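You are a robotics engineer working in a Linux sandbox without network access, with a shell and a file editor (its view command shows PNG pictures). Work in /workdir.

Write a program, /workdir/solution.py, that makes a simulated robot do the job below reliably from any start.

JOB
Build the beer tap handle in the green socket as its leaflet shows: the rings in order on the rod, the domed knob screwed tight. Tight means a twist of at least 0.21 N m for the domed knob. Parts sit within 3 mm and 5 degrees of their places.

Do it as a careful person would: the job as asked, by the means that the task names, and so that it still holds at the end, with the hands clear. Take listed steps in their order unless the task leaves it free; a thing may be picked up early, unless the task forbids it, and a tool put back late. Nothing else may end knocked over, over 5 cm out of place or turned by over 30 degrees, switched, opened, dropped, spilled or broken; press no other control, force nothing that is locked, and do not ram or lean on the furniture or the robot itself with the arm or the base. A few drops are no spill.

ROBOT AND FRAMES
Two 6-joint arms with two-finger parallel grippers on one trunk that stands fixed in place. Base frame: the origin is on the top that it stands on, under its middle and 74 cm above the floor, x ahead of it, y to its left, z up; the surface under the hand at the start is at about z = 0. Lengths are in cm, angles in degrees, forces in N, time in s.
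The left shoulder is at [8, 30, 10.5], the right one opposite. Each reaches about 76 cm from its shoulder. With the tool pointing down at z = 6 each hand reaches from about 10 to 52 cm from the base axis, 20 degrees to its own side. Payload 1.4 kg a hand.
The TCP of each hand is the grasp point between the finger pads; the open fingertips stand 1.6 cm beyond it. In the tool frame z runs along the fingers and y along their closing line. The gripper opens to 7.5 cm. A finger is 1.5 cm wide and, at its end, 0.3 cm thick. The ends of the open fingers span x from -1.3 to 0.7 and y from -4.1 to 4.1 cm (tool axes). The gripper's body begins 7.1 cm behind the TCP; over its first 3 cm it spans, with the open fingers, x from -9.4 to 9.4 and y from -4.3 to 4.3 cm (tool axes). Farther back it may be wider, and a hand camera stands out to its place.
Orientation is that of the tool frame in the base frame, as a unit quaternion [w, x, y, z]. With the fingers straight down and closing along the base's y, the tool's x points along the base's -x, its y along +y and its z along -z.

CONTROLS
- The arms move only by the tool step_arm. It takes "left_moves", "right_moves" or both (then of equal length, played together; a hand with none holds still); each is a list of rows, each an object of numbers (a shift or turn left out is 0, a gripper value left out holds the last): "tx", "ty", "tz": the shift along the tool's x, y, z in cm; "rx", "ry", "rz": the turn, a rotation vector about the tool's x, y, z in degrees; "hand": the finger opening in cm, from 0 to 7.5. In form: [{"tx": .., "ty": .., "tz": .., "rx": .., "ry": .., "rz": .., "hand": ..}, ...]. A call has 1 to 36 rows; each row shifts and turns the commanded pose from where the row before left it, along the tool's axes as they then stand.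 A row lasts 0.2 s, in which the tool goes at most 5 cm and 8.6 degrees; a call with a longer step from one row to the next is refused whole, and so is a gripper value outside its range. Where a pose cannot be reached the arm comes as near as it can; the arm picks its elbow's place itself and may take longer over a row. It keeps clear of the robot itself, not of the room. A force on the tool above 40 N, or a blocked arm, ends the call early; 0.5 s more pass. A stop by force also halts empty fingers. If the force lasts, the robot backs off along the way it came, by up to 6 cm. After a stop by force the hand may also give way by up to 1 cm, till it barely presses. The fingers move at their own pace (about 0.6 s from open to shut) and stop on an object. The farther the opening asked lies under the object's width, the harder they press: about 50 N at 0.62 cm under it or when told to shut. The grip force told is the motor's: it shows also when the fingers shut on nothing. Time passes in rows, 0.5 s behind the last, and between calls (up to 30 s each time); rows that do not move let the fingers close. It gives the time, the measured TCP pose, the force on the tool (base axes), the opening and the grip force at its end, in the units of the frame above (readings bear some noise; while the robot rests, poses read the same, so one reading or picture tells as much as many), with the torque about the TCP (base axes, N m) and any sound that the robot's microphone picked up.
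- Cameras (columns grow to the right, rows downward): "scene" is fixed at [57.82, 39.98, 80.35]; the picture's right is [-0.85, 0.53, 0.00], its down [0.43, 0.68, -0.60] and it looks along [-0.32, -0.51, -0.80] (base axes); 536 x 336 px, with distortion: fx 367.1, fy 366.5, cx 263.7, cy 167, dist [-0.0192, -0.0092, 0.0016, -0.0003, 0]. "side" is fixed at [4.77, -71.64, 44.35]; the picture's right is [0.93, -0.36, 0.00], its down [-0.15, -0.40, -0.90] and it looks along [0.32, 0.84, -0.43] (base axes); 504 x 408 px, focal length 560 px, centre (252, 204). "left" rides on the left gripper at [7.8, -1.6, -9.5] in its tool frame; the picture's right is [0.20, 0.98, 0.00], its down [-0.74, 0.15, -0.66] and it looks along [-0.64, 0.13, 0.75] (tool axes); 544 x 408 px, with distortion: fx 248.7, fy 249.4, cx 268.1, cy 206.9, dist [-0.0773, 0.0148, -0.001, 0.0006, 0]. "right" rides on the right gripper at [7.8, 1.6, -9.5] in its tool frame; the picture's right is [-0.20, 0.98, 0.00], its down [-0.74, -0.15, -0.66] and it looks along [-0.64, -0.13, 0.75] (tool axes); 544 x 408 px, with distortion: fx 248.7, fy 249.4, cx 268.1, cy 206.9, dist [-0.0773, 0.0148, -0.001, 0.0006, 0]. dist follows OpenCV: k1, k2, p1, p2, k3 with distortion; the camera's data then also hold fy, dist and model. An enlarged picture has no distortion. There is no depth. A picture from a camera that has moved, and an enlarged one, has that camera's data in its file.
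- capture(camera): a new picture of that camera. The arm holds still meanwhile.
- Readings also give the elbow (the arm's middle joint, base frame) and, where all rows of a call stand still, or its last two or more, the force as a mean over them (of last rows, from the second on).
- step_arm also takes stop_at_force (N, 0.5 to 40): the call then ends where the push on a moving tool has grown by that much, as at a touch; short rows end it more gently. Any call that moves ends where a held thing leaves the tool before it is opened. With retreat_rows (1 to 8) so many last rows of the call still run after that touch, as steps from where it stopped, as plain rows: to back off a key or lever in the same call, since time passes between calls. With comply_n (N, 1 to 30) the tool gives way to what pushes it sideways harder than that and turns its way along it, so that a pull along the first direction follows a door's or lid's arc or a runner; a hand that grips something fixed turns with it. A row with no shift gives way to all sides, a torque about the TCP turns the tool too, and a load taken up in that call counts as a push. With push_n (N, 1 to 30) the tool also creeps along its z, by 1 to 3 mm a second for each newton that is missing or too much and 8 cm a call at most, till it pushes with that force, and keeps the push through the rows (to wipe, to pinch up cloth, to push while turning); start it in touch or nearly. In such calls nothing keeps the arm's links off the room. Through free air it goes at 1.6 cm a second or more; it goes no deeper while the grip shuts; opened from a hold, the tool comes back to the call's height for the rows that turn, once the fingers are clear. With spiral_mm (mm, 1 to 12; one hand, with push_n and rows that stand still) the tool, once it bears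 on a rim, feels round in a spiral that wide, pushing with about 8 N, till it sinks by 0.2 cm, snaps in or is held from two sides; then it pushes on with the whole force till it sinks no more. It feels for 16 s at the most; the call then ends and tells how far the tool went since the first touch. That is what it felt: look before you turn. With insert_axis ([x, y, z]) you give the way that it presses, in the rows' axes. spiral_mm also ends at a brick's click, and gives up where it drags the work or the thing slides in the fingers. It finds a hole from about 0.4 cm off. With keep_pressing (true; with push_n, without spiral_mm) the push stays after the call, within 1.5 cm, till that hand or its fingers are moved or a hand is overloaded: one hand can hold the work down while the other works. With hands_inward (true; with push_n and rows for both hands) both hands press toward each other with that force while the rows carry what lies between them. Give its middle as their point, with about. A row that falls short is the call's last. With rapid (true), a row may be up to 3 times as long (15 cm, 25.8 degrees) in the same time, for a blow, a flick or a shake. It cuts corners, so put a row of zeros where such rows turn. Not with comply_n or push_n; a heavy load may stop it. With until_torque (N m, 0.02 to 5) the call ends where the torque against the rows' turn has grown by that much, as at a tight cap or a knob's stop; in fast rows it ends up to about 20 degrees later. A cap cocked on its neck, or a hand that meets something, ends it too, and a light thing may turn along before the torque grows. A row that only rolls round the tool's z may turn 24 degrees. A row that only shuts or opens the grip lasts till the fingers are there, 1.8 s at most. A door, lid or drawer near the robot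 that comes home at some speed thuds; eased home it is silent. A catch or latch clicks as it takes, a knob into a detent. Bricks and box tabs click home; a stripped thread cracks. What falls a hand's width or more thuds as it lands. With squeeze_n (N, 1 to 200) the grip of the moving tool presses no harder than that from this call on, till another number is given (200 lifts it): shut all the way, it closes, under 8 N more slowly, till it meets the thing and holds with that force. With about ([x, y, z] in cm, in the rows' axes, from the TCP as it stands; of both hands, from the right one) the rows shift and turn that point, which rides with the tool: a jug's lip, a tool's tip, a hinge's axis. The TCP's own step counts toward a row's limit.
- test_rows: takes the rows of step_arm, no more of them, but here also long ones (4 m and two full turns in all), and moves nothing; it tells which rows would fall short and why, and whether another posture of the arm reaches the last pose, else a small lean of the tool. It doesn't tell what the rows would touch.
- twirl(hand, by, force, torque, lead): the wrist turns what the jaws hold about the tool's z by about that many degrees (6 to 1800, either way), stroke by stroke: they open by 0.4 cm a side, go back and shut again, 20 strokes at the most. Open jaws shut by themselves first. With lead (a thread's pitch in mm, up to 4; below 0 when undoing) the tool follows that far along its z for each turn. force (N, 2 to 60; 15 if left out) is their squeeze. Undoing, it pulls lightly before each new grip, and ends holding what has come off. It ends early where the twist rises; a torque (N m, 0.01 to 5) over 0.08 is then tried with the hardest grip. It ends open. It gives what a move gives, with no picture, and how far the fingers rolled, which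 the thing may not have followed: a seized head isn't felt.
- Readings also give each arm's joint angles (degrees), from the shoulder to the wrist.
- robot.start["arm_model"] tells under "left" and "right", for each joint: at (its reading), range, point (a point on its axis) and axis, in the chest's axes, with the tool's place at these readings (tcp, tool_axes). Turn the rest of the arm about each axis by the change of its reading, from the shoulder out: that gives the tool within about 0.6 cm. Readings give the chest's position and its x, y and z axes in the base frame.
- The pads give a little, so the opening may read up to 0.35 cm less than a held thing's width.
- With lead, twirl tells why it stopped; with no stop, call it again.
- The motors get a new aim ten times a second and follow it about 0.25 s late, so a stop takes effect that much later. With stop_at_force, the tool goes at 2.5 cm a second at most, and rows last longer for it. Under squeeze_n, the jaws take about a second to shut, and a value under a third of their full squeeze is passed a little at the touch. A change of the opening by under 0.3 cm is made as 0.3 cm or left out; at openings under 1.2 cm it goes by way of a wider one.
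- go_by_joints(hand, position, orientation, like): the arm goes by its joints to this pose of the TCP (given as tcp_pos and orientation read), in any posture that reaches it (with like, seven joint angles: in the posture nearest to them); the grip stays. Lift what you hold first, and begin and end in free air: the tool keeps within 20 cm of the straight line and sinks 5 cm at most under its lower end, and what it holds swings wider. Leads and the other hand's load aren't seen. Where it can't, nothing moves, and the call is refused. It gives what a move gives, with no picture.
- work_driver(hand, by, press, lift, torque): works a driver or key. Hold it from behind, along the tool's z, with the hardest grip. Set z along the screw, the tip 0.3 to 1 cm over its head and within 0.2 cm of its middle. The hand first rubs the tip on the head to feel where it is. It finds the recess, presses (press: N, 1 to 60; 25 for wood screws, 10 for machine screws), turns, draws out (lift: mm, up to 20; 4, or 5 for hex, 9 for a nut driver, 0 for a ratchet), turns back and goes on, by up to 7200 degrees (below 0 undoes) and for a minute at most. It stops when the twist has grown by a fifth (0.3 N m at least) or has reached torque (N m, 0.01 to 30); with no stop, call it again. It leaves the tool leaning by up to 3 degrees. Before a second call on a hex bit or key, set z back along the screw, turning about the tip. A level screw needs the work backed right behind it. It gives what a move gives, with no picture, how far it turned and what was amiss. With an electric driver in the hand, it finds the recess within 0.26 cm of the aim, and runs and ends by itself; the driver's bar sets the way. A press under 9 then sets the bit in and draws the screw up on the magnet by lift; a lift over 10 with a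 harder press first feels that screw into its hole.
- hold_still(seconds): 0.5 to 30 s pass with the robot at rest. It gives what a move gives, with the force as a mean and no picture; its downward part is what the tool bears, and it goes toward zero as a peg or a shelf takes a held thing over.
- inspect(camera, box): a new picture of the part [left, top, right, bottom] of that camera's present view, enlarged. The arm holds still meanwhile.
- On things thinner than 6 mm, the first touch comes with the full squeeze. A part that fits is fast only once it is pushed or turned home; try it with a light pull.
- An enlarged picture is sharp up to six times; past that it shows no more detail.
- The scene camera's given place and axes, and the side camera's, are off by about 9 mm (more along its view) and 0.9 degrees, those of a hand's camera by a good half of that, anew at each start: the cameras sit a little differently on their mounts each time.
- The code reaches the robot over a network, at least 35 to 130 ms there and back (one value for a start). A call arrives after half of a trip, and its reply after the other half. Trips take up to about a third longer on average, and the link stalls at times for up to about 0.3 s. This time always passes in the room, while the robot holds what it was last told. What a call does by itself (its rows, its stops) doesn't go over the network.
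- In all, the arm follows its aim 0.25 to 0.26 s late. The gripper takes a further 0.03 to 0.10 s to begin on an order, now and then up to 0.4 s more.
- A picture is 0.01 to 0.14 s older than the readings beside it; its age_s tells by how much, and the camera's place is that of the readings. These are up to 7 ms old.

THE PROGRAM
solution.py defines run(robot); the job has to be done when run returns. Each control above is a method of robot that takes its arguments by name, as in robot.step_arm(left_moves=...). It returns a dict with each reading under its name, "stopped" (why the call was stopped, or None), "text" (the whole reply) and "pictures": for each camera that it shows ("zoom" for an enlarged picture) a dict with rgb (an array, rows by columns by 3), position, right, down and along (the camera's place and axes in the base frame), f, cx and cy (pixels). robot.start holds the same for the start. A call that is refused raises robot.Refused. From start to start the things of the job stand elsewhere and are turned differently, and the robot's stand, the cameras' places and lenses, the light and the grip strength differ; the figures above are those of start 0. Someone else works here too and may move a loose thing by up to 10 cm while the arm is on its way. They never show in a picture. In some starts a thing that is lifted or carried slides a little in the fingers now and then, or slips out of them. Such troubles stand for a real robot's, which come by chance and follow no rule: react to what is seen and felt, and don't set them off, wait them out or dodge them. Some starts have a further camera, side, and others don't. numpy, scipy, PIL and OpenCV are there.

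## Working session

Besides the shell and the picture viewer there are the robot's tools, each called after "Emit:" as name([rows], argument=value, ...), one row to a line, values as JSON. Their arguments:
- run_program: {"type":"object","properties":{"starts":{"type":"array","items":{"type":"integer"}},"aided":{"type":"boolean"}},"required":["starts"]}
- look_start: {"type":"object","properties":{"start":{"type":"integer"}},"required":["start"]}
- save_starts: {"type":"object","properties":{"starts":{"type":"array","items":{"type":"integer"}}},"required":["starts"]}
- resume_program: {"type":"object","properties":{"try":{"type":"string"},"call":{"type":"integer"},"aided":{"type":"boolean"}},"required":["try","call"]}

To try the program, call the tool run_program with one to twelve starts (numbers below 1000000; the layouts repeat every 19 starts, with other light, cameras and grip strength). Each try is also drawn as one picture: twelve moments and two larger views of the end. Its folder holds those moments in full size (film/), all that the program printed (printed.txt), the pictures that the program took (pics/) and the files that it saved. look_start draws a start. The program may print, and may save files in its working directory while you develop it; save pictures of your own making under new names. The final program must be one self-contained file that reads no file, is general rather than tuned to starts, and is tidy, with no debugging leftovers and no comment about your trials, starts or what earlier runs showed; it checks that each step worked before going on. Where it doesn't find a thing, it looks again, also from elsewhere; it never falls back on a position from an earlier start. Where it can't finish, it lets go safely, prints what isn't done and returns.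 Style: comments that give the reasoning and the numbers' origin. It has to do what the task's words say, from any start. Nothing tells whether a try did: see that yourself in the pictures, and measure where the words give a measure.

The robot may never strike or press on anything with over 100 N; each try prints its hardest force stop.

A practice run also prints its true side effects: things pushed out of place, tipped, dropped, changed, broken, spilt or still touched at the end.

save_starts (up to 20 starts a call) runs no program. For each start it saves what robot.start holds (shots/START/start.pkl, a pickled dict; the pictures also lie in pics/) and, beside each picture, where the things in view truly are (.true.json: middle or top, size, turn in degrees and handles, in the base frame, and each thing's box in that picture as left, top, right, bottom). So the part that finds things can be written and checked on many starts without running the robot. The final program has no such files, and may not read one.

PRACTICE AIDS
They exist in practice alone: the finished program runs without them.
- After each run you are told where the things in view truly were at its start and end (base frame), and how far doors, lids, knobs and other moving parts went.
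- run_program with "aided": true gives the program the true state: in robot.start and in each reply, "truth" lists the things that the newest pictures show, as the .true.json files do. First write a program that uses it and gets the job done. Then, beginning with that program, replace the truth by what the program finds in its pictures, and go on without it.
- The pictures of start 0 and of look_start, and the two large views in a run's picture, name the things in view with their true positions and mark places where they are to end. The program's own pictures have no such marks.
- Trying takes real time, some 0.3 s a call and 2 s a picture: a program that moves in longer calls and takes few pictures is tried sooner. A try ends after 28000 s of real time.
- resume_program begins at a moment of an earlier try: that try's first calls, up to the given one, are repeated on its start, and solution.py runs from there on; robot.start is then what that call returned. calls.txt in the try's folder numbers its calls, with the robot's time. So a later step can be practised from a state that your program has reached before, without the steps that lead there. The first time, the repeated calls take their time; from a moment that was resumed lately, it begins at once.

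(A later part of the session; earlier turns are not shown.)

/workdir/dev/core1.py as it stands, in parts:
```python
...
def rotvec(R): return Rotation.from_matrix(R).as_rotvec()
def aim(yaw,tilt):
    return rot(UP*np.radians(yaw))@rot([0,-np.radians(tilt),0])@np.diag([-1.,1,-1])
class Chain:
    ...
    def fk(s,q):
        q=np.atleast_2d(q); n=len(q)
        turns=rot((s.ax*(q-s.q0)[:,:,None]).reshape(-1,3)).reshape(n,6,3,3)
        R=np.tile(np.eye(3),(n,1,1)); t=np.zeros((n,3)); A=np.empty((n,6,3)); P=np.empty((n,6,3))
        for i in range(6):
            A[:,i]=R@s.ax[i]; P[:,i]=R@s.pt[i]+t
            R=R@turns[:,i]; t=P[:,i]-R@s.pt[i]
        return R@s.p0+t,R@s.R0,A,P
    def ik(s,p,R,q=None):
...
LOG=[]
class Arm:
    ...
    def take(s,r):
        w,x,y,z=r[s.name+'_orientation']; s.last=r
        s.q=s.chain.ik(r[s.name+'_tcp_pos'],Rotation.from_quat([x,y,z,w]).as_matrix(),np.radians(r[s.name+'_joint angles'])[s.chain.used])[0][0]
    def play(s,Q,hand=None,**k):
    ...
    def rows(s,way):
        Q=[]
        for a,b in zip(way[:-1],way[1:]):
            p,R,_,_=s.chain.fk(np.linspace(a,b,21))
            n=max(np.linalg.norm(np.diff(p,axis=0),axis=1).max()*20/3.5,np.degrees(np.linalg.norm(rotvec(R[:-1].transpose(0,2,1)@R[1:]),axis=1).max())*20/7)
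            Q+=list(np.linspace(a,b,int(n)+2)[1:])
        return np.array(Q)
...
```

```bash
cd /workdir && cat dev/t7.py dev/t8.py dev/t10.py dev/t11.py dev/sheet.py; ls runs/005_start3 runs/005_start3/*/ | head -80; cat shots/0/pics/000_scene.true.json | head -60
```

```text
exec(open('dev/core1.py').read()); exec(open('dev/vis0.py').read()); from sheet import sheet
D={}; bad=[]
for s in (3,0,2,7,9,17):
    L=pickle.load(open(f'runs/005_start{s}/log.pkl','rb')); st,S=[l for l in L if l[0]=='start'][0][1:]
    for h in('right','left'):
        O=[]
        for l in L:
            if l[0]=='pic' and l[1]==h and l[2]=='socket':
                v=View(l[5]); x,info,(w,P,T),sc=fit_socket(v,S)
                if info['good']>.6: O.append((l[3],v.pos,v.R,w.pos,w.R,x,info['cov']))
                else: bad.append(draw(w,P)); print('bad',s,h,info['good'],sc)
        X=np.array([o[5] for o in O]); X[:,3:]*=57.3
        print(s,h,len(O),'mean',X.mean(0),'sd',X.std(0),'meas sd',np.sqrt(np.diag(np.mean([o[6] for o in O],0)))*[1,1,1,57,57,57])
        D[s,h]=(Chain(st,h),S,O)
pickle.dump(D,open('dev/D.pkl','wb'))
if bad: sheet(bad[:6])
exec(open('dev/core1.py').read())
from scipy.optimize import least_squares
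D=pickle.load(open('dev/D.pkl','rb'))
def model(ch,Q,x,mp,mR):
    p,R,A,P=ch.fk(Q)
    c=p+R@[-4.4,0,-14]
    lever=np.cross(c[:,None]-P,[0,0,-1.]); tq=(lever*A).sum(2)/30
    q=Q+x[:6]+tq*x[12:18]+(Q-ch.q0)*x[30:36]
    p,R,A,P=ch.fk(q)
    p=p+R@x[24:27]; R=R@rot(x[27:30])
    B=rot(x[21:24]); p=(p-ch.pt[0])@B.T+ch.pt[0]+x[18:21]; R=B@R
    return p+R@(mp+x[6:9]),R@rot(x[9:12])@mR,p,R
e=1e-6
SIG={'off+mount':[.03]*6+[.5]*3+[.01]*3+[e]*24,
'+sag':[.03]*6+[.5]*3+[.01]*3+[.02]*6+[e]*18,
'+base':[.03]*6+[.5]*3+[.01]*3+[e]*6+[.5]*3+[.02]*3+[e]*12,
'+toolrot':[.03]*6+[.5]*3+[.04]*3+[e]*24,
'+gain':[.03]*6+[.5]*3+[.01]*3+[e]*18+[.02]*6,
'all':[.03]*6+[.5]*3+[.01]*3+[.02]*6+[.5]*3+[.02]*3+[e]*6+[.02]*6}
for name,sig in SIG.items():
  print(name); sig=np.array(sig)
  for (s,h),(ch,S,O) in D.items():
    if h=='left' : continue
    Q=np.array([o[0] for o in O]); p,R,_,_=ch.fk(Q)
    mp=np.mean([R[i].T@(o[1]-p[i]) for i,o in enumerate(O)],0); mR=R[0].T@O[0][2]
    cp=np.array([o[3] for o in O]); cR=np.array([o[4] for o in O])
    def res(x):
        a,B,_,_=model(ch,Q,x,mp,mR); E=cR@B.transpose(0,2,1)
        return np.c_[cp+np.einsum('nij,nj->ni',E,S+[0,0,1.5]-a)-S-[0,0,1.5],np.degrees(rotvec(E))]
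    x=least_squares(lambda y:np.r_[(res(y*sig)/[.05,.05,.05,.15,.15,.15]).ravel(),y],np.zeros(36)).x*sig
    print('  ',s,'rms',np.sqrt((res(x)**2).mean(0)),'off',np.degrees(x[:6]),'m',x[6:9],np.degrees(x[9:12]),*([np.degrees(x[12:18])] if name=='+sag' else []))
exec(open('dev/core1.py').read()); exec(open('dev/vis0.py').read()); from sheet import sheet
HE={3:[-.93,-.12,.55,0,.64,-.2],0:[.35,.08,-.13,-.18,.25,0],2:[.9,.29,-.6,.14,-.04,.16],7:[-.58,-.41,-.2,.18,-.13,-.18],9:[-.95,-.61,.23,-.27,0,0],17:[.57,-.08,-.28,.44,-.22,-.19]}
sets=[]
for s in (3,0,2,7,9,17):
    L=pickle.load(open(f'runs/005_start{s}/log.pkl','rb')); st=[l for l in L if l[0]=='start'][0][1]
    for h in('right','left'):
        ch=Chain(st,h); V=[]
        for l in L:
            if l[0]=='pic' and l[1]==h and l[2]=='fingers' and l[4]>3:
                v=View(l[5]); p,R,_,_=ch.fk(l[3]); v.pos=R[0].T@(v.pos-p[0]); v.R=R[0].T@v.R; V.append((v,l[4]))
        sets.append((s,h,V))
G0=np.array([[.5,.3,1.6],[.5,.65,-.8],[.4,2.2,-5],[.5,0,1.6],[-.7,0,1.6],[-3.6,0,-1.8]])
def fingers(G,w):
    Ls=[]
    for s in(-1,1):
        P=(G+[0,w/2,0])*[1,s,1]
        Ls+=[seg(P[0],P[1],12),seg(P[1],P[2],16),seg(P[0],P[3],4),seg(P[3],P[4],6),seg(P[4],P[5],16)]
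    return join(Ls)
def mv(v,x):
    w=copy.copy(v); w.pos=v.pos+x[:3]; w.R=rotv(x[3:])@v.R; return w
X=[];PR=[];SG=[]
for s,h,V in sets:
    v,w=V[0]; H=[v.R[:,2]*k for k in np.arange(-1.6,1.7,.4)]; P,T=fingers(G0,w)
    sc,j,sh=best_shift(v,[(P-k,T) for k in H],60,3)
    x0=np.r_[H[j]-v.R[:,:2]@sh/v.f[0]*13,0,0,0]
    x,info=fit(lambda x:[(mv(v,x),*fingers(G0,w)) for v,w in V],x0,[.5]*3+[.002]*3,spans=(15,12,8,6),prior=np.zeros(6))
    print(s,h,sc,x[:3],info['good']); X.append(x)
    if h=='right': PR.append(np.r_[HE[s][:3],np.radians(HE[s][3:])]); SG.append([.02,.02,.05,.002,.002,.002])
    else: PR.append(np.zeros(6)); SG.append([.5]*3+[.006]*3)
def curves(x): return [(mv(v,x[18+6*i:24+6*i]),*fingers(x[:18].reshape(6,3),w)) for i,(s,h,V) in enumerate(sets) for v,w in V]
sg=np.array([[.3,.3,.001],[.3,.3,1],[.3,.3,.001],[.3,.05,.001],[.3,.05,.001],[1,.05,.001]])
x,info=fit(curves,np.r_[G0.ravel(),np.ravel(X)],np.r_[sg.ravel(),np.ravel(SG)],spans=(15,12,10,8,6,4,3,3,2,2),prior=np.r_[G0.ravel(),np.ravel(PR)])
print(x[:18].reshape(6,3),info['good']); X=x[18:].reshape(-1,6); print(np.c_[X[:,:3],np.degrees(X[:,3:]),np.array(PR)[:,:3]])
sheet([draw(*c[:2]) for c in curves(x)][::4])
exec(open('dev/core1.py').read())
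from scipy.optimize import least_squares
for j in range(6):
  out=[]
  for s in (3,0,2,7,9,17):
    L=pickle.load(open(f'runs/005_start{s}/log.pkl','rb'))
    M=[l for l in L if l[0]=='move' and l[1]=='right']
    c=np.degrees([m[3][j] for m in M]);q=np.degrees([m[4][j] for m in M])
    dc=np.diff(c); dq=np.diff(q); lag=(c-q)[:-1]; ok=np.abs(dc)<2
    def pred(x):
        K,d,b,cr=x; t=np.linspace(-3,3,1201)[:,None]; l=(lag-b)*(1-cr)
        f=t+np.clip(l+K*t,-d,d)-(lag-b)-dc
        return np.array([np.interp(0,f[:,i],t[:,0]) for i in range(len(dc))])
    r=least_squares(lambda x:(pred(x)-dq)[ok],[4,.4,0,.05]); out.append('K%4.1f d%.2f b%5.2f c%5.2f r%.2f'%(*r.x,r.fun.std()))
  print(j,' | '.join(out[:5]))
import sys,glob
from PIL import Image, ImageDraw
def sheet(fs,out='pics/a.png',cols=3,w=544,h=408):
    n=len(fs); W=Image.new('RGB',(w*min(cols,n),h*((n+cols-1)//cols)))
    for i,f in enumerate(fs):
        im=Image.open(f).convert('RGB') if isinstance(f,str) else Image.fromarray(f)
        k=min(w/im.width,h/im.height)
        if abs(k-1)>.02: im=im.resize((int(im.width*k),int(im.height*k)),Image.LANCZOS)
        ImageDraw.Draw(im).text((3,3),f.split('/')[-1] if isinstance(f,str) else str(i),fill=(255,255,0))
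        W.paste(im,((i%cols)*w,(i//cols)*h))
    W.save(out)
if __name__=='__main__': sheet(sys.argv[1:])
runs/005_start3:
calls.txt
film
film.png
log.pkl
pics
printed.txt
solution.py

runs/005_start3/film/:
00_0s.png
01_7s.png
02_19s.png
03_25s.png
04_36s.png
05_41s.png
06_52s.png
07_57s.png
08_71s.png
09_78s.png
10_90s.png
11_90s.png

runs/005_start3/pics/:
000_left.json
000_left.png
000_right.json
000_right.png
000_scene.json
000_scene.png
000_side.json
000_side.png
005_zoom.json
005_zoom.png
007_zoom.json
007_zoom.png
009_zoom.json
009_zoom.png
011_zoom.json
011_zoom.png
014_zoom.json
014_zoom.png
016_zoom.json
016_zoom.png
017_right.json
017_right.png
020_zoom.json
020_zoom.png
023_zoom.json
023_zoom.png
048_zoom.json
048_zoom.png
050_zoom.json
050_zoom.png
052_zoom.json
052_zoom.png
054_zoom.json
054_zoom.png
080_zoom.json
080_zoom.png
082_zoom.json
082_zoom.png
084_zoom.json
084_zoom.png
086_zoom.json
086_zoom.png
089_zoom.json
089_zoom.png
093_zoom.json
093_zoom.png
095_zoom.json
095_zoom.png
097_zoom.json
097_zoom.png
099_zoom.json
099_zoom.png
102_zoom.json
102_zoom.png
104_zoom.json
104_zoom.png
{"time_s": 0.0, "things": [{"name": "core rod", "centre": [43.0, -17.0, 8.6], "size": [2.5, 2.5, 16.4], "yaw": -70.0, "tilt": 0, "foot_top_z": [0.4, 16.8], "box": [189, 143, 205, 184]}, {"name": "brown foot ring", "centre": [47.5, 15.1, 1.1], "size": [2.9, 2.9, 2.2], "yaw": -168.0, "tilt": 0, "foot_top_z": [0.0, 2.2], "box": [242, 284, 255, 300]}, {"name": "pale ring", "centre": [30.0, -23.8, 0.8], "size": [3.2, 3.2, 1.6], "yaw": 115.0, "tilt": 0, "foot_top_z": [0.0, 1.6], "box": [225, 140, 236, 152]}, {"name": "red cone ring", "centre": [34.4, -16.8, 1.2], "size": [3.9, 3.9, 2.4], "yaw": 39.0, "tilt": 0, "foot_top_z": [0.0, 2.4], "box": [222, 160, 236, 175]}, {"name":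 "black ring", "centre": [37.5, 13.4, 0.8], "size": [4.2, 4.2, 1.5], "yaw": 108.0, "tilt": 0, "foot_top_z": [0.0, 1.5], "box": [273, 253, 291, 273]}, {"name": "label barrel", "centre": [45.2, 6.8, 1.5], "size": [4.2, 4.2, 3.0], "yaw": 135.0, "tilt": 0, "foot_top_z": [0.0, 3.0], "box": [228, 245, 248, 268]}, {"name": "oak shoulder ring", "centre": [33.5, 5.3, 0.8], "size": [4.2, 4.2, 1.6], "yaw": -136.0, "tilt": 0, "foot_top_z": [0.0, 1.6], "box": [268, 221, 286, 237]}, {"name": "domed knob", "centre": [46.0, 20.6, 1.6], "size": [3.2, 3.2, 3.2], "yaw": -18.0, "tilt": 0, "foot_top_z": [0.0, 3.2]}, {"name": "wide green sleeve", "centre": [41.5, 29.0, 3.8], "size": [5.6, 5.6, 7.5], "yaw": 90.0, "tilt": 0, "foot_top_z": [0.0, 7.5]}, {"name": "red sleeve", "centre": [34.5, 38.0, 3.8], "size": [4.3, 4.3, 7.5], "yaw": 90.0, "tilt": 0, "foot_top_z": [0.0, 7.5], "box": [360, 334, 381, 341]}, {"name": "worn sleeve", "centre": [37.5, 51.0, 6.2], "size": [4.3, 4.3, 7.5], "yaw": 90.0, "tilt": 0, "foot_top_z": [2.4, 9.9]}, {"name": "pale slat", "centre": [21.9, -40.6, 2.3], "size": [24.8, 1.2, 2.6], "yaw": 0.0, "tilt": 0, "foot_top_z": [1.0, 3.6], "box": [191, 81, 260, 117]}, {"name": "handle peg", "centre": [39.0, -53.3, 3.2], "size": [1.5, 1.5, 5.2], "yaw": -90.0, "tilt": 0, "foot_top_z": [0.6, 5.8]}, {"name": "pale slat", "centre": [21.9, -44.8, 2.3], "size": [24.8, 1.2, 2.6], "yaw": 0.0, "tilt": 0, "foot_top_z": [1.0, 3.6], "box": [184, 74, 254, 109]}, {"name": "pale slat", "centre": [21.9, -49.0, 2.3], "size": [24.8, 1.2, 2.6], "yaw": 0.0, "tilt": 0, "foot_top_z": [1.0, 3.6], "box": [182, 68, 247, 100]}, {"name": "leaflet", "centre": [60.4, -9.3, 13.3], "size": [42.0, 19.3, 26.5], "yaw": -91.0, "tilt": 0, "foot_top_z": [0.0, 26.5], "box": [59, 118, 227, 339]}]}
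```

View /workdir/start0/pics/000_scene.png

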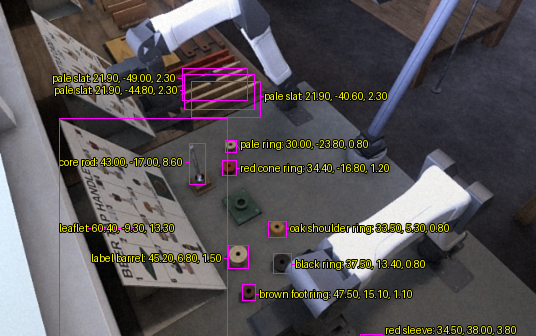

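```bash
cd /workdir && python3 dev/sheet.py runs/005_start3/pics/017_right.png runs/005_start3/pics/011_zoom.png runs/005_start3/pics/020_zoom.png runs/005_start0/pics/017_right.png runs/005_start7/pics/017_right.png runs/005_start9/pics/017_right.png; ls runs/004_start12/pics | head -80; cat runs/005_start3/calls.txt | head -20
```

```text
000_left.json
000_left.png
000_right.json
000_right.png
000_scene.json
000_scene.png
000_side.json
000_side.png
003_zoom.json
003_zoom.png
004_right.json
004_right.png
006_zoom.json
006_zoom.png
009_zoom.json
009_zoom.png
010_right.json
010_right.png
012_zoom.json
012_zoom.png
015_zoom.json
015_zoom.png
016_right.json
016_right.png
019_zoom.json
019_zoom.png
020_right.json
020_right.png
022_zoom.json
022_zoom.png
023_right.json
023_right.png
025_zoom.json
025_zoom.png
026_right.json
026_right.png
028_zoom.json
028_zoom.png
029_right.json
029_right.png
032_zoom.json
032_zoom.png
033_right.json
033_right.png
035_zoom.json
035_zoom.png
036_right.json
036_right.png
039_zoom.json
039_zoom.png
040_right.json
040_right.png
043_zoom.json
043_zoom.png
047_zoom.json
047_zoom.png
050_zoom.json
050_zoom.png
051_zoom.json
051_zoom.png
054_zoom.json
054_zoom.png
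055_right.json
055_right.png
1 1.8 s step_arm
2 3.5 s step_arm
3 7.3 s step_arm
4 7.4 s inspect
5 8.4 s step_arm
6 8.4 s inspect
7 9.8 s step_arm
8 9.8 s inspect
9 11.2 s step_arm
10 11.3 s inspect
11 12.8 s step_arm
12 12.9 s inspect
13 14.5 s step_arm
14 14.5 s inspect
15 14.6 s capture
16 16.4 s step_arm
17 17.7 s step_arm
18 17.8 s inspect
19 19.4 s step_arm
20 19.4 s inspect
```

View /workdir/pics/a.png

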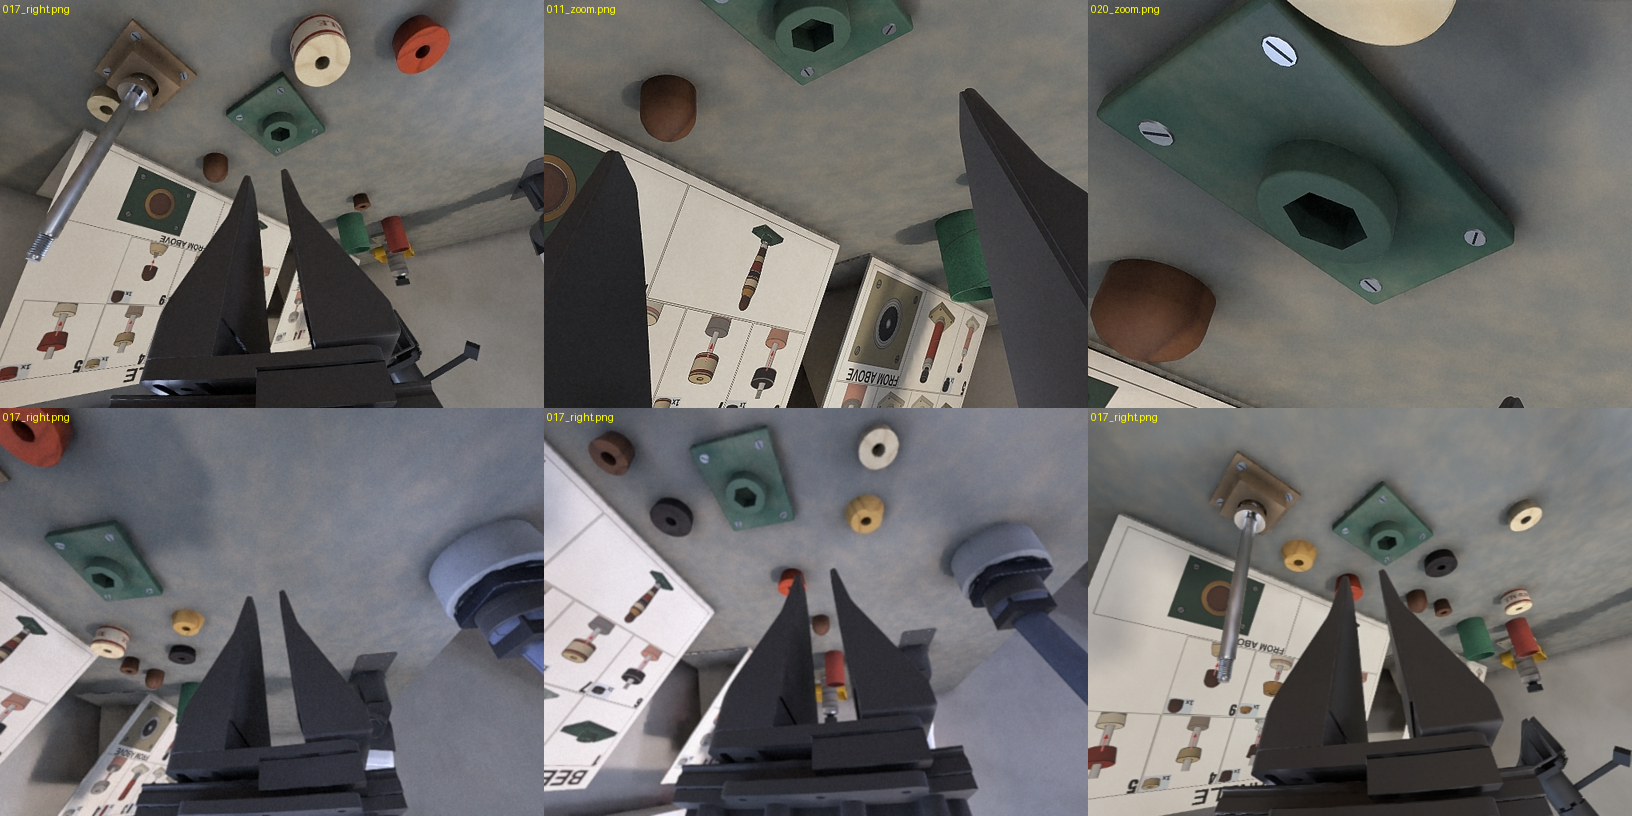

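```bash
cd /workdir && ls runs/002_start12/pics runs/003_start12/pics | grep png; ls pics; cat runs/002_start12/solution.py | tail -30
```

```text
000_left.png
000_right.png
000_scene.png
000_side.png
001_zoom.png
002_zoom.png
003_zoom.png
004_zoom.png
005_zoom.png
006_zoom.png
007_zoom.png
000_left.png
000_right.png
000_scene.png
000_side.png
031_left.png
032_zoom.png
035_right.png
036_zoom.png
037_left.png
038_side.png
039_scene.png
a.png
b.png
sheet0.png
sheet1.png
sheet2.png
import numpy as np
def run(robot):
    s=robot.start
    print([a for a in dir(robot) if not a.startswith('_')])
    print(s.get('truth'))
    r=robot.inspect(camera='scene',box=[0,50,200,260])
    print(r['text']); print({k:v for k,v in r['pictures']['zoom'].items() if k!='rgb'}, r['pictures']['zoom']['rgb'].shape)
    r=robot.inspect(camera='scene',box=[20,80,120,170])
    r=robot.inspect(camera='scene',box=[90,50,190,140])
    r=robot.inspect(camera='scene',box=[50,130,150,220])
    r=robot.inspect(camera='scene',box=[120,100,220,190])
    r=robot.inspect(camera='scene',box=[170,105,270,235])
    r=robot.inspect(camera='scene',box=[120,220,240,300])
    print(r['text']); print({k:v for k,v in r['pictures']['zoom'].items() if k!='rgb'}, r['pictures']['zoom']['rgb'].shape)
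```

```bash
cd /workdir && python3 dev/sheet.py runs/002_start12/pics/00[1-6]_zoom.png
```

```text
(no output)
```

View /workdir/pics/a.png

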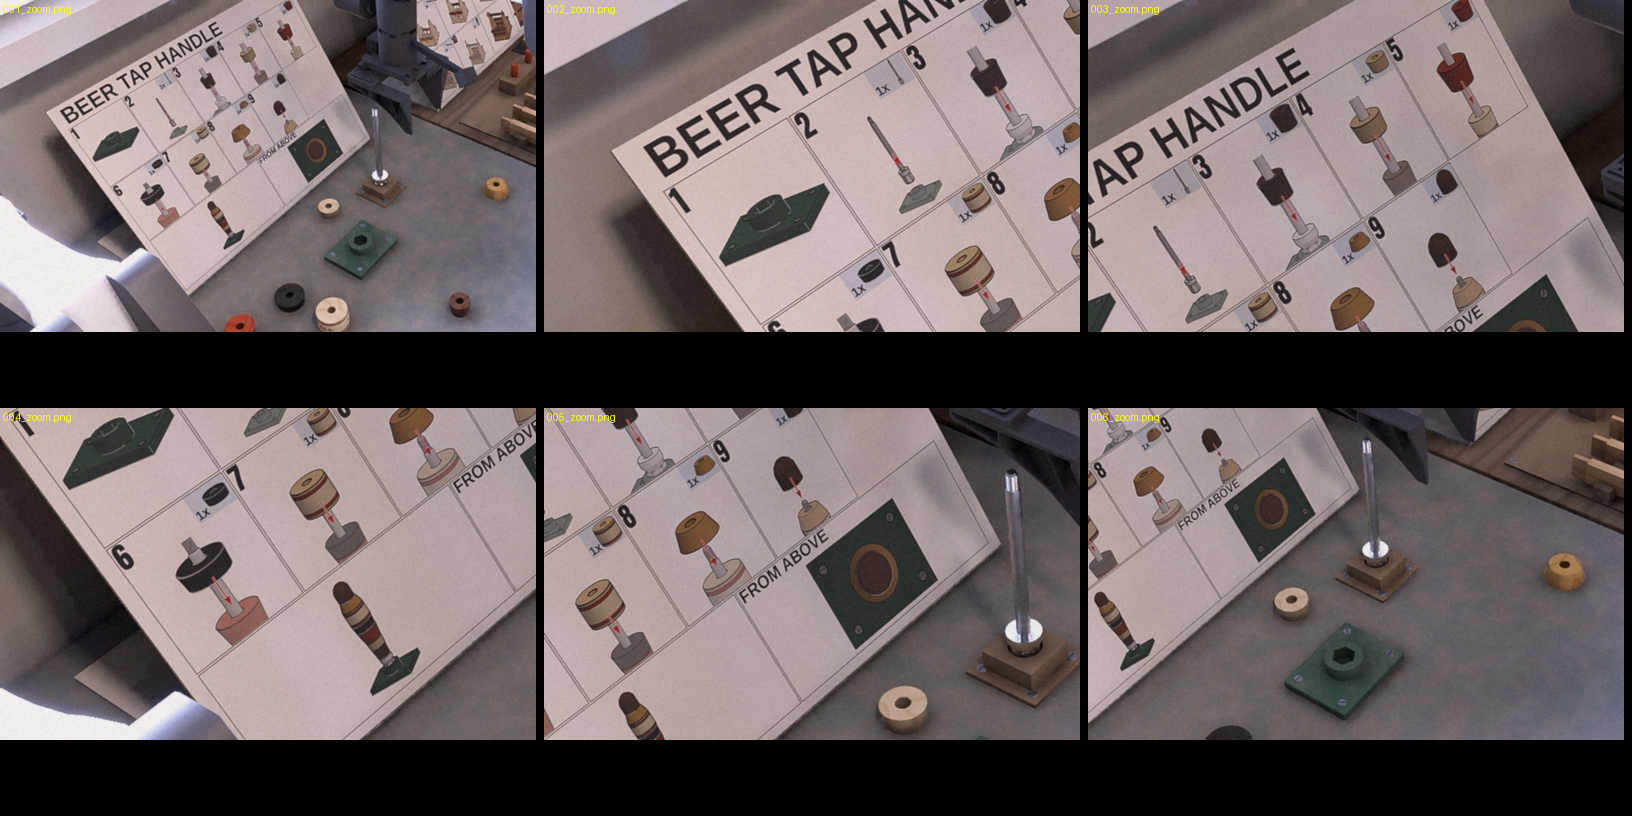

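```bash
cd /workdir && cat > dev/exp4.py <<'EOF'
def run(robot):
    rng=np.random.default_rng(1); a=Arm(robot,'right')
    print(robot.test_rows(right_moves=[dict(tz=-1.0)])['text'])
    p,R,_,_=a.chain.fk(a.q); t=np.linspace(0,1,7)[1:]
    Q,sl=a.chain.ik(p+t[:,None]*[0,0,8.5],np.array([aim(0,22*k) for k in t]),a.q); r=a.play(Q); print(r['text'])
    g=a.chain.ik([30,-25,22],aim(10,25))[0][0]
    a.play(a.rows([a.cmd,g]))
    D=np.radians([.3,.55,.55,.42,.38,.35])
    def pat(hi,lo,n,rep): return np.repeat(np.linspace(hi,lo,n)*(-1.)**np.arange(n),rep)
    for name,P in [('none',np.zeros(1)),('wait',np.zeros(16)),('1row 2->0 12',pat(2,.1,12,1)),('1row 3->0 16',pat(3,.1,16,1)),('2row 1.5->.2 8',pat(1.5,.2,8,2)),('2row 1.2->.5 8',pat(1.2,.5,8,2)),('3row 1.2->.2 6',pat(1.2,.2,6,3)),('1row 1.5->.5 8',pat(1.5,.5,8,1))]:
        E=[];F=[]
        for k in range(6):
            d=np.radians(2)*rng.choice([-1,1],6) if k%2==0 else -d
            a.play([g+d]*2); a.play([g+d/2,g])
            r=a.play(np.vstack([g+P[:,None]*D,g])); E.append(np.degrees(a.q-g)); F.append(r['right_wrist_force']+r['right_torque'])
        print('%-16s'%name,'mean',np.mean(E,0),'sd',np.std(E,0),'Fsd',np.std(F,0))
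    # step response of each joint from the unloaded state
    for amp in(.1,.2,.4,.8,1.6):
        a.play(np.vstack([g+pat(1.5,.2,8,2)[:,None]*D,g])); q0=a.q
        a.play([g+np.radians(amp)]); q1=a.q; a.play([a.cmd]*10); q2=a.q; a.play([g]); 
        print(amp,np.degrees(q1-q0),np.degrees(q2-q0),np.degrees(a.q-q0))
    r=robot.go_by_joints(hand='right',position=[30,-25,22.],orientation=[float(x) for x in np.roll(Rotation.from_matrix(aim(10,25)).as_quat(),1)]); print(r['text'])
    a.take(r); a.cmd=g
    r=a.play(np.vstack([g+pat(1.5,.2,8,2)[:,None]*D,g])); print('after go',np.degrees(a.q-g))
    pickle.dump(LOG,open('log.pkl','wb'))
EOF
cat dev/core1.py dev/exp4.py > solution.py
```

```text
(no output)
```

Emit:
run_program(starts=[0], aided=true)

```text
start 0: the program crashed; ended at 89 s after 60 calls; force stops 0; side effects: none; picture: runs/006_start0/film.png
truly, at the start (base frame, cm): core rod middle [43.0, -17.0, 8.6], turned -70.0 degrees; brown foot ring middle [47.5, 15.1, 1.1], turned -168.0 degrees; pale ring middle [30.0, -23.8, 0.8], turned 115.0 degrees; red cone ring middle [34.4, -16.8, 1.2], turned 39.0 degrees; black ring middle [37.5, 13.4, 0.8], turned 108.0 degrees; label barrel middle [45.2, 6.8, 1.5], turned 135.0 degrees; oak shoulder ring middle [33.5, 5.3, 0.8], turned -136.0 degrees; domed knob middle [46.0, 20.6, 1.6], turned -18.0 degrees; wide green sleeve middle [41.5, 29.0, 3.8], turned 90.0 degrees; red sleeve middle [34.5, 38.0, 3.8], turned 90.0 degrees; worn sleeve middle [37.5, 51.0, 6.2], turned 90.0 degrees; pale slat middle [21.9, -40.6, 2.3], turned 0.0 degrees; handle peg middle [39.0, -53.3, 3.2], turned -90.0 degrees; pale slat middle [21.9, -44.8, 2.3], turned 0.0 degrees; pale slat middle [21.9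, -49.0, 2.3], turned 0.0 degrees; leaflet middle [60.4, -9.3, 13.3], turned -91.0 degrees
truly, at the end (base frame, cm): core rod middle [43.0, -17.0, 8.6], turned -70.0 degrees; brown foot ring middle [47.5, 15.1, 1.1], turned -168.0 degrees; pale ring middle [30.0, -23.8, 0.8], turned 115.0 degrees; red cone ring middle [34.4, -16.8, 1.2], turned 39.0 degrees; black ring middle [37.5, 13.4, 0.8], turned 108.0 degrees; label barrel middle [45.2, 6.8, 1.5], turned 135.0 degrees; oak shoulder ring middle [33.5, 5.3, 0.8], turned -136.0 degrees; domed knob middle [46.0, 20.6, 1.6], turned -18.0 degrees; wide green sleeve middle [41.5, 29.0, 3.8], turned 90.0 degrees; red sleeve middle [34.5, 38.0, 3.8], turned 90.0 degrees; worn sleeve middle [37.5, 51.0, 6.2], turned 90.0 degrees; pale slat middle [21.9, -40.6, 2.3], turned 0.0 degrees; pale slat middle [21.9, -44.8, 2.3], turned 0.0 degrees; leaflet middle [61.9, 51.0, 13.3], turned -90.0 degrees; pale slat middle [21.9, -49.0, 2.3], turned 0.0 degrees; handle peg middle [39.0, -53.3, 3.2], turned -90.0 degrees
every row is in reach
time: 1.8
left_tcp_pos: [39.66, 29.48, 12.95]
left_orientation: [-0.004, 0.0, 1.0, -0.004]
left_wrist_force: [-0.3, -0.5, -0.1]
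left_torque: [0.01, -0.05, 0.0]
left_gripper_width: 7.49
left_finger_force: 0.0
left_joint angles: [0.6, 25.1, 0.0, 73.0, 82.5, 89.6, 0.6]
left_elbow: [19.21, 29.88, 34.4]
right_tcp_pos: [39.69, -29.55, 21.01]
right_orientation: [0.184, 0.0, 0.983, 0.002]
right_wrist_force: [2.8, -0.1, 3.0]
right_torque: [0.01, 0.06, 0.03]
right_gripper_width: 7.49
right_finger_force: 0.0
right_joint angles: [0.7, 7.1, 0.0, 77.4, 74.2, 90.0, 0.6]
right_elbow: [11.3, -29.91, 36.69]
right joints allow a turn about the tool's z of: [120.0, -120.0]
chest position: [0.01, -0.0, 10.5]
chest axes: [[1.0, 0.0, 0.0], [0.0, 1.0, 0.0], [0.0, 0.0, 1.0]]
none             mean [ 0.09  0.03  0.25 -0.12  0.09  0.12] sd [0.34 0.48 0.56 0.51 0.39 0.4 ] Fsd [1.62 1.09 1.92 0.02 0.04 0.05]
wait             mean [ 0.02  0.11  0.19 -0.09 -0.05 -0.05] sd [0.35 0.44 0.63 0.51 0.46 0.41] Fsd [1.53 1.37 2.49 0.02 0.02 0.05]
1row 2->0 12     mean [ 0.03  0.13  0.3  -0.03  0.09  0.03] sd [0.09 0.08 0.11 0.09 0.07 0.12] Fsd [0.55 0.13 0.63 0.02 0.   0.02]
Traceback (most recent call last):
  File "solution.py", line 111, in run
    r=a.play(np.vstack([g+P[:,None]*D,g])); E.append(np.degrees(a.q-g)); F.append(r['right_wrist_force']+r['right_torque'])
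  File "solution.py", line 76, in play
    r=s.robot.step_arm(**{s.name+'_moves':rows[i:i+36]},**k)
Refused: row 2 steps farther than a row can; nothing moved
```

```bash
cd /workdir && python3 - <<'EOF'
s=open('dev/exp4.py').read()
s=s.replace("[('none',np.zeros(1)),('wait',np.zeros(16)),('1row 2->0 12',pat(2,.1,12,1)),('1row 3->0 16',pat(3,.1,16,1)),","[('1row 2->0 20',pat(2,.1,20,1)),('1row 2->.8 12',pat(2,.8,12,1)),('2row 1.5->.1 16',pat(1.5,.1,16,2)),")
open('dev/exp4.py','w').write(s)
EOF
cat dev/core1.py dev/exp4.py > solution.py
```

```text
(no output)
```

Emit:
run_program(starts=[0], aided=true)

```text
start 0: the program ran to its end; ended at 309 s after 151 calls; force stops 0; side effects: none; picture: runs/007_start0/film.png
truly, at the start (base frame, cm): core rod middle [43.0, -17.0, 8.6], turned -70.0 degrees; brown foot ring middle [47.5, 15.1, 1.1], turned -168.0 degrees; pale ring middle [30.0, -23.8, 0.8], turned 115.0 degrees; red cone ring middle [34.4, -16.8, 1.2], turned 39.0 degrees; black ring middle [37.5, 13.4, 0.8], turned 108.0 degrees; label barrel middle [45.2, 6.8, 1.5], turned 135.0 degrees; oak shoulder ring middle [33.5, 5.3, 0.8], turned -136.0 degrees; domed knob middle [46.0, 20.6, 1.6], turned -18.0 degrees; wide green sleeve middle [41.5, 29.0, 3.8], turned 90.0 degrees; red sleeve middle [34.5, 38.0, 3.8], turned 90.0 degrees; worn sleeve middle [37.5, 51.0, 6.2], turned 90.0 degrees; pale slat middle [21.9, -40.6, 2.3], turned 0.0 degrees; handle peg middle [39.0, -53.3, 3.2], turned -90.0 degrees; pale slat middle [21.9, -44.8, 2.3], turned 0.0 degrees; pale slat middle [21.9, -49.0, 2.3], turned 0.0 degrees; leaflet middle [60.4, -9.3, 13.3], turned -91.0 degrees
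truly, at the end (base frame, cm): core rod middle [43.0, -17.0, 8.6], turned -70.0 degrees; brown foot ring middle [47.5, 15.1, 1.1], turned -168.0 degrees; pale ring middle [30.0, -23.8, 0.8], turned 115.0 degrees; red cone ring middle [34.4, -16.8, 1.2], turned 39.0 degrees; black ring middle [37.5, 13.4, 0.8], turned 108.0 degrees; label barrel middle [45.2, 6.8, 1.5], turned 135.0 degrees; oak shoulder ring middle [33.5, 5.3, 0.8], turned -136.0 degrees; domed knob middle [46.0, 20.6, 1.6], turned -18.0 degrees; wide green sleeve middle [41.5, 29.0, 3.8], turned 90.0 degrees; red sleeve middle [34.5, 38.0, 3.8], turned 90.0 degrees; worn sleeve middle [37.5, 51.0, 6.2], turned 90.0 degrees; pale slat middle [21.9, -40.6, 2.3], turned 0.0 degrees; pale slat middle [21.9, -44.8, 2.3], turned 0.0 degrees; leaflet middle [61.9, 51.0, 13.3], turned -90.0 degrees; pale slat middle [21.9, -49.0, 2.3], turned 0.0 degrees; handle peg middle [39.0, -53.3, 3.2], turned -90.0 degrees
t_finger_force: 0.0
right_joint angles: [0.7, 7.1, 0.0, 77.5, 74.3, 90.1, 0.6]
right_elbow: [11.3, -29.91, 36.69]
right joints allow a turn about the tool's z of: [120.0, -120.0]
chest position: [0.01, -0.0, 10.5]
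chest axes: [[1.0, 0.0, 0.0], [0.0, 1.0, 0.0], [0.0, 0.0, 1.0]]
1row 2->0 20     mean [ 0.04  0.02  0.08  0.03 -0.04 -0.05] sd [0.11 0.09 0.13 0.06 0.12 0.05] Fsd [0.34 0.33 0.72 0.01 0.02 0.02]
1row 2->.8 12    mean [ 0.06 -0.11  0.31 -0.01 -0.08 -0.07] sd [0.1  0.09 0.21 0.09 0.11 0.08] Fsd [0.89 0.41 0.94 0.02 0.04 0.03]
2row 1.5->.1 16  mean [-0.2  -0.11  0.45 -0.03 -0.19 -0.24] sd [0.11 0.05 0.05 0.05 0.05 0.17] Fsd [0.39 0.49 1.2  0.02 0.02 0.01]
2row 1.5->.2 8   mean [-0.26 -0.17  0.75 -0.27 -0.27 -0.26] sd [0.13 0.03 0.11 0.08 0.05 0.1 ] Fsd [0.69 0.58 1.3  0.03 0.03 0.01]
2row 1.2->.5 8   mean [-0.11 -0.28  0.88 -0.3  -0.24 -0.1 ] sd [0.07 0.12 0.09 0.1  0.1  0.12] Fsd [0.86 0.34 1.29 0.02 0.04 0.02]
3row 1.2->.2 6   mean [-0.08 -0.16  0.67 -0.18 -0.32 -0.05] sd [0.05 0.14 0.08 0.06 0.17 0.1 ] Fsd [0.81 0.53 1.71 0.01 0.06 0.01]
1row 1.5->.5 8   mean [-0.07 -0.2   0.78 -0.19 -0.32 -0.  ] sd [0.14 0.12 0.11 0.09 0.11 0.07] Fsd [0.84 0.17 1.25 0.02 0.03 0.03]
0.1 [ 0.03 -0.    0.02 -0.02 -0.01 -0.08] [ 0.03 -0.    0.02 -0.02 -0.01 -0.08] [ 0.03  0.01 -0.01  0.   -0.01 -0.08]
0.2 [ 0.13  0.1  -0.07  0.09  0.02  0.01] [ 0.13  0.09 -0.04  0.07  0.02  0.01] [ 0.   -0.01  0.03 -0.02  0.    0.  ]
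0.4 [ 0.24  0.09 -0.01  0.08  0.26 -0.04] [ 0.26  0.17 -0.07  0.18  0.26 -0.02] [ 0.08  0.17 -0.09  0.18  0.1  -0.04]
0.8 [0.36 0.64 0.18 0.51 0.47 0.41] [0.45 0.67 0.27 0.53 0.49 0.5 ] [0.32 0.57 0.3  0.33 0.36 0.39]
1.6 [1.15 1.27 0.93 0.99 1.24 1.22] [1.16 1.28 0.95 1.07 1.23 1.23] [0.52 0.77 0.39 0.54 0.6  0.56]
time: 304.6
left_tcp_pos: [39.65, 29.49, 12.95]
left_orientation: [-0.004, 0.0, 1.0, -0.004]
left_wrist_force: [-0.3, -0.1, 0.4]
left_torque: [0.0, 0.01, -0.04]
left_gripper_width: 7.49
left_finger_force: 0.1
left_joint angles: [0.6, 25.0, 0.0, 73.0, 82.5, 89.6, 0.6]
left_elbow: [19.21, 29.88, 34.4]
right_tcp_pos: [29.81, -24.94, 21.5]
right_orientation: [0.204, -0.084, 0.975, 0.018]
right_wrist_force: [-1.3, 1.0, -2.2]
right_torque: [-0.03, -0.02, -0.06]
right_gripper_width: 7.49
right_finger_force: 0.1
right_joint angles: [12.3, -14.8, 0.0, 97.1, 74.1, 91.0, 2.2]
right_elbow: [1.3, -31.02, 36.0]
chest position: [0.01, -0.0, 10.5]
chest axes: [[1.0, 0.0, 0.0], [0.0, 1.0, 0.0], [0.0, 0.0, 1.0]]
after go [ 0.04  0.05  0.06  0.08 -0.02  0.06]
```

```bash
cd /workdir && cat runs/005_start3/pics/020_zoom.json; echo; cat runs/005_start3/pics/017_right.json; echo; tail -4 runs/007_start0/calls.txt; python3 - <<'EOF'
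import pickle,numpy as np
L=pickle.load(open('runs/005_start3/log.pkl','rb'))
st=[l for l in L if l[0]=='start'][0][1]
print({k:v for k,v in st.items() if k not in('pictures','truth','text','arm_model')})
print(st['arm_model']['right'])
for l in L:
    if l[0]=='pic': print({k:v for k,v in l[5].items() if k!='rgb'}); break
exec(open('dev/core1.py').read())
for h in('right','left'):
  ch=Chain(st,h);M=[]
  for l in L:
    if l[0]=='pic' and l[1]==h:
        p,R,_,_=ch.fk(l[3]); pic=l[5]; C=np.array([pic['right'],pic['down'],pic['along']]).T
        M.append((R[0].T@(pic['position']-p[0]),R[0].T@C))
  P=np.array([m[0] for m in M]); print(P.mean(0),P.std(0)*10, np.degrees(rotvec(np.array([m[1]@M[0][1].T for m in M]))).std(0))
  print(np.mean([m[1] for m in M],0).round(4).tolist())
EOF
```

```text
{"position": [22.75, -24.14, 18.34], "right": [-0.9038, 0.4202, 0.0815], "down": [0.2612, 0.3902, 0.8829], "along": [0.3392, 0.8192, -0.4625], "f": 577.0, "cx": 609.3, "cy": 445.7, "age_s": 0.053}
{"position": [27.46, -33.47, 21.16], "right": [-0.785, 0.6149, 0.0744], "down": [0.3462, 0.336, 0.876], "along": [0.5136, 0.7134, -0.4767], "f": 248.7, "cx": 268.1, "cy": 206.9, "fy": 249.4, "dist": [-0.0773, 0.0148, -0.001, 0.0006, 0], "model": "radial", "age_s": 0.025}
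148 303.1 s step_arm
149 303.9 s step_arm
150 304.6 s go_by_joints
151 308.6 s step_arm
{'stopped': None, 'time': 0.0, 'left_tcp_pos': [39.64, 29.54, 12.68], 'left_orientation': [-0.004, -0.001, 1.0, -0.004], 'left_wrist_force': [0.4, -0.5, 0.4], 'left_torque': [-0.01, 0.02, 0.01], 'left_gripper_width': 7.51, 'left_finger_force': 0.0, 'left_joint angles': [0.5, 25.0, 0.0, 73.7, 81.9, 89.6, 0.6], 'left_elbow': [19.09, 29.9, 34.4], 'right_tcp_pos': [39.67, -29.56, 12.63], 'right_orientation': [-0.004, 0.002, 1.0, 0.003], 'right_wrist_force': [0.7, 0.3, -0.2], 'right_torque': [-0.02, 0.04, -0.03], 'right_gripper_width': 7.51, 'right_finger_force': 0.1, 'right_joint angles': [0.4, 25.0, 0.0, 73.7, 81.8, 89.6, 0.6], 'right_elbow': [19.19, -29.91, 34.4], 'chest position': [-0.0, 0.01, 10.49], 'chest axes': [[1.0, 0.0, 0.0], [0.0, 1.0, 0.0], [0.0, 0.0, 1.0]]}
{'at': [0.45, 25.04, 0.0, 73.69, 81.8, 89.56, 0.61], 'range': [[-148.0, 173.0], [-88.0, 118.0], [0.0, 0.0], [2.0, 175.0], [-88.0, 88.0], [2.0, 178.0], [-118.0, 118.0]], 'point': [[6.0, -30.0, -4.09], [8.0, -29.98, 0.0], [8.0, -29.98, 0.0], [19.17, -29.89, 23.92], [44.3, -29.7, 26.14], [48.18, -29.67, 18.7], [44.2, -29.67, 15.21]], 'axis': [[0.0, 0.0, 1.0], [-0.0078, 1.0, 0.0], [0.0, 0.0, 0.0], [-0.0078, 1.0, 0.0], [-0.0078, 1.0, 0.0], [-0.9999, -0.0078, 0.0091], [-0.0091, 0.0076, -0.9999]], 'slides': [False, False, False, False, False, False, False], 'tcp': [39.68, -29.56, 2.15], 'tool_axes': [[-1.0, 0.0028, 0.0092], [0.0029, 1.0, 0.0075], [-0.0091, 0.0076, -0.9999]]}
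{'position': array([ 23.11, -32.55,  18.82]), 'right': array([-0.9761,  0.198 ,  0.0896]), 'down': array([0.1525, 0.3302, 0.9315]), 'along': array([ 0.1547,  0.9229, -0.3525]), 'f': 687.8, 'cx': 660.7, 'cy': 463.2, 'age_s': 0.036}
[ 7.8   1.56 -9.42] [0.62 0.51 0.32] [0.05 0.04 0.08]
[[-0.2035, -0.7383, -0.643], [0.9791, -0.153, -0.1343], [0.0008, -0.6569, 0.754]]
[ 7.81 -1.66 -9.51] [0.26 0.42 0.21] [0.06 0.05 0.04]
[[0.2015, -0.7388, -0.6432], [0.9795, 0.1519, 0.1322], [-0.0, -0.6566, 0.7542]]
```

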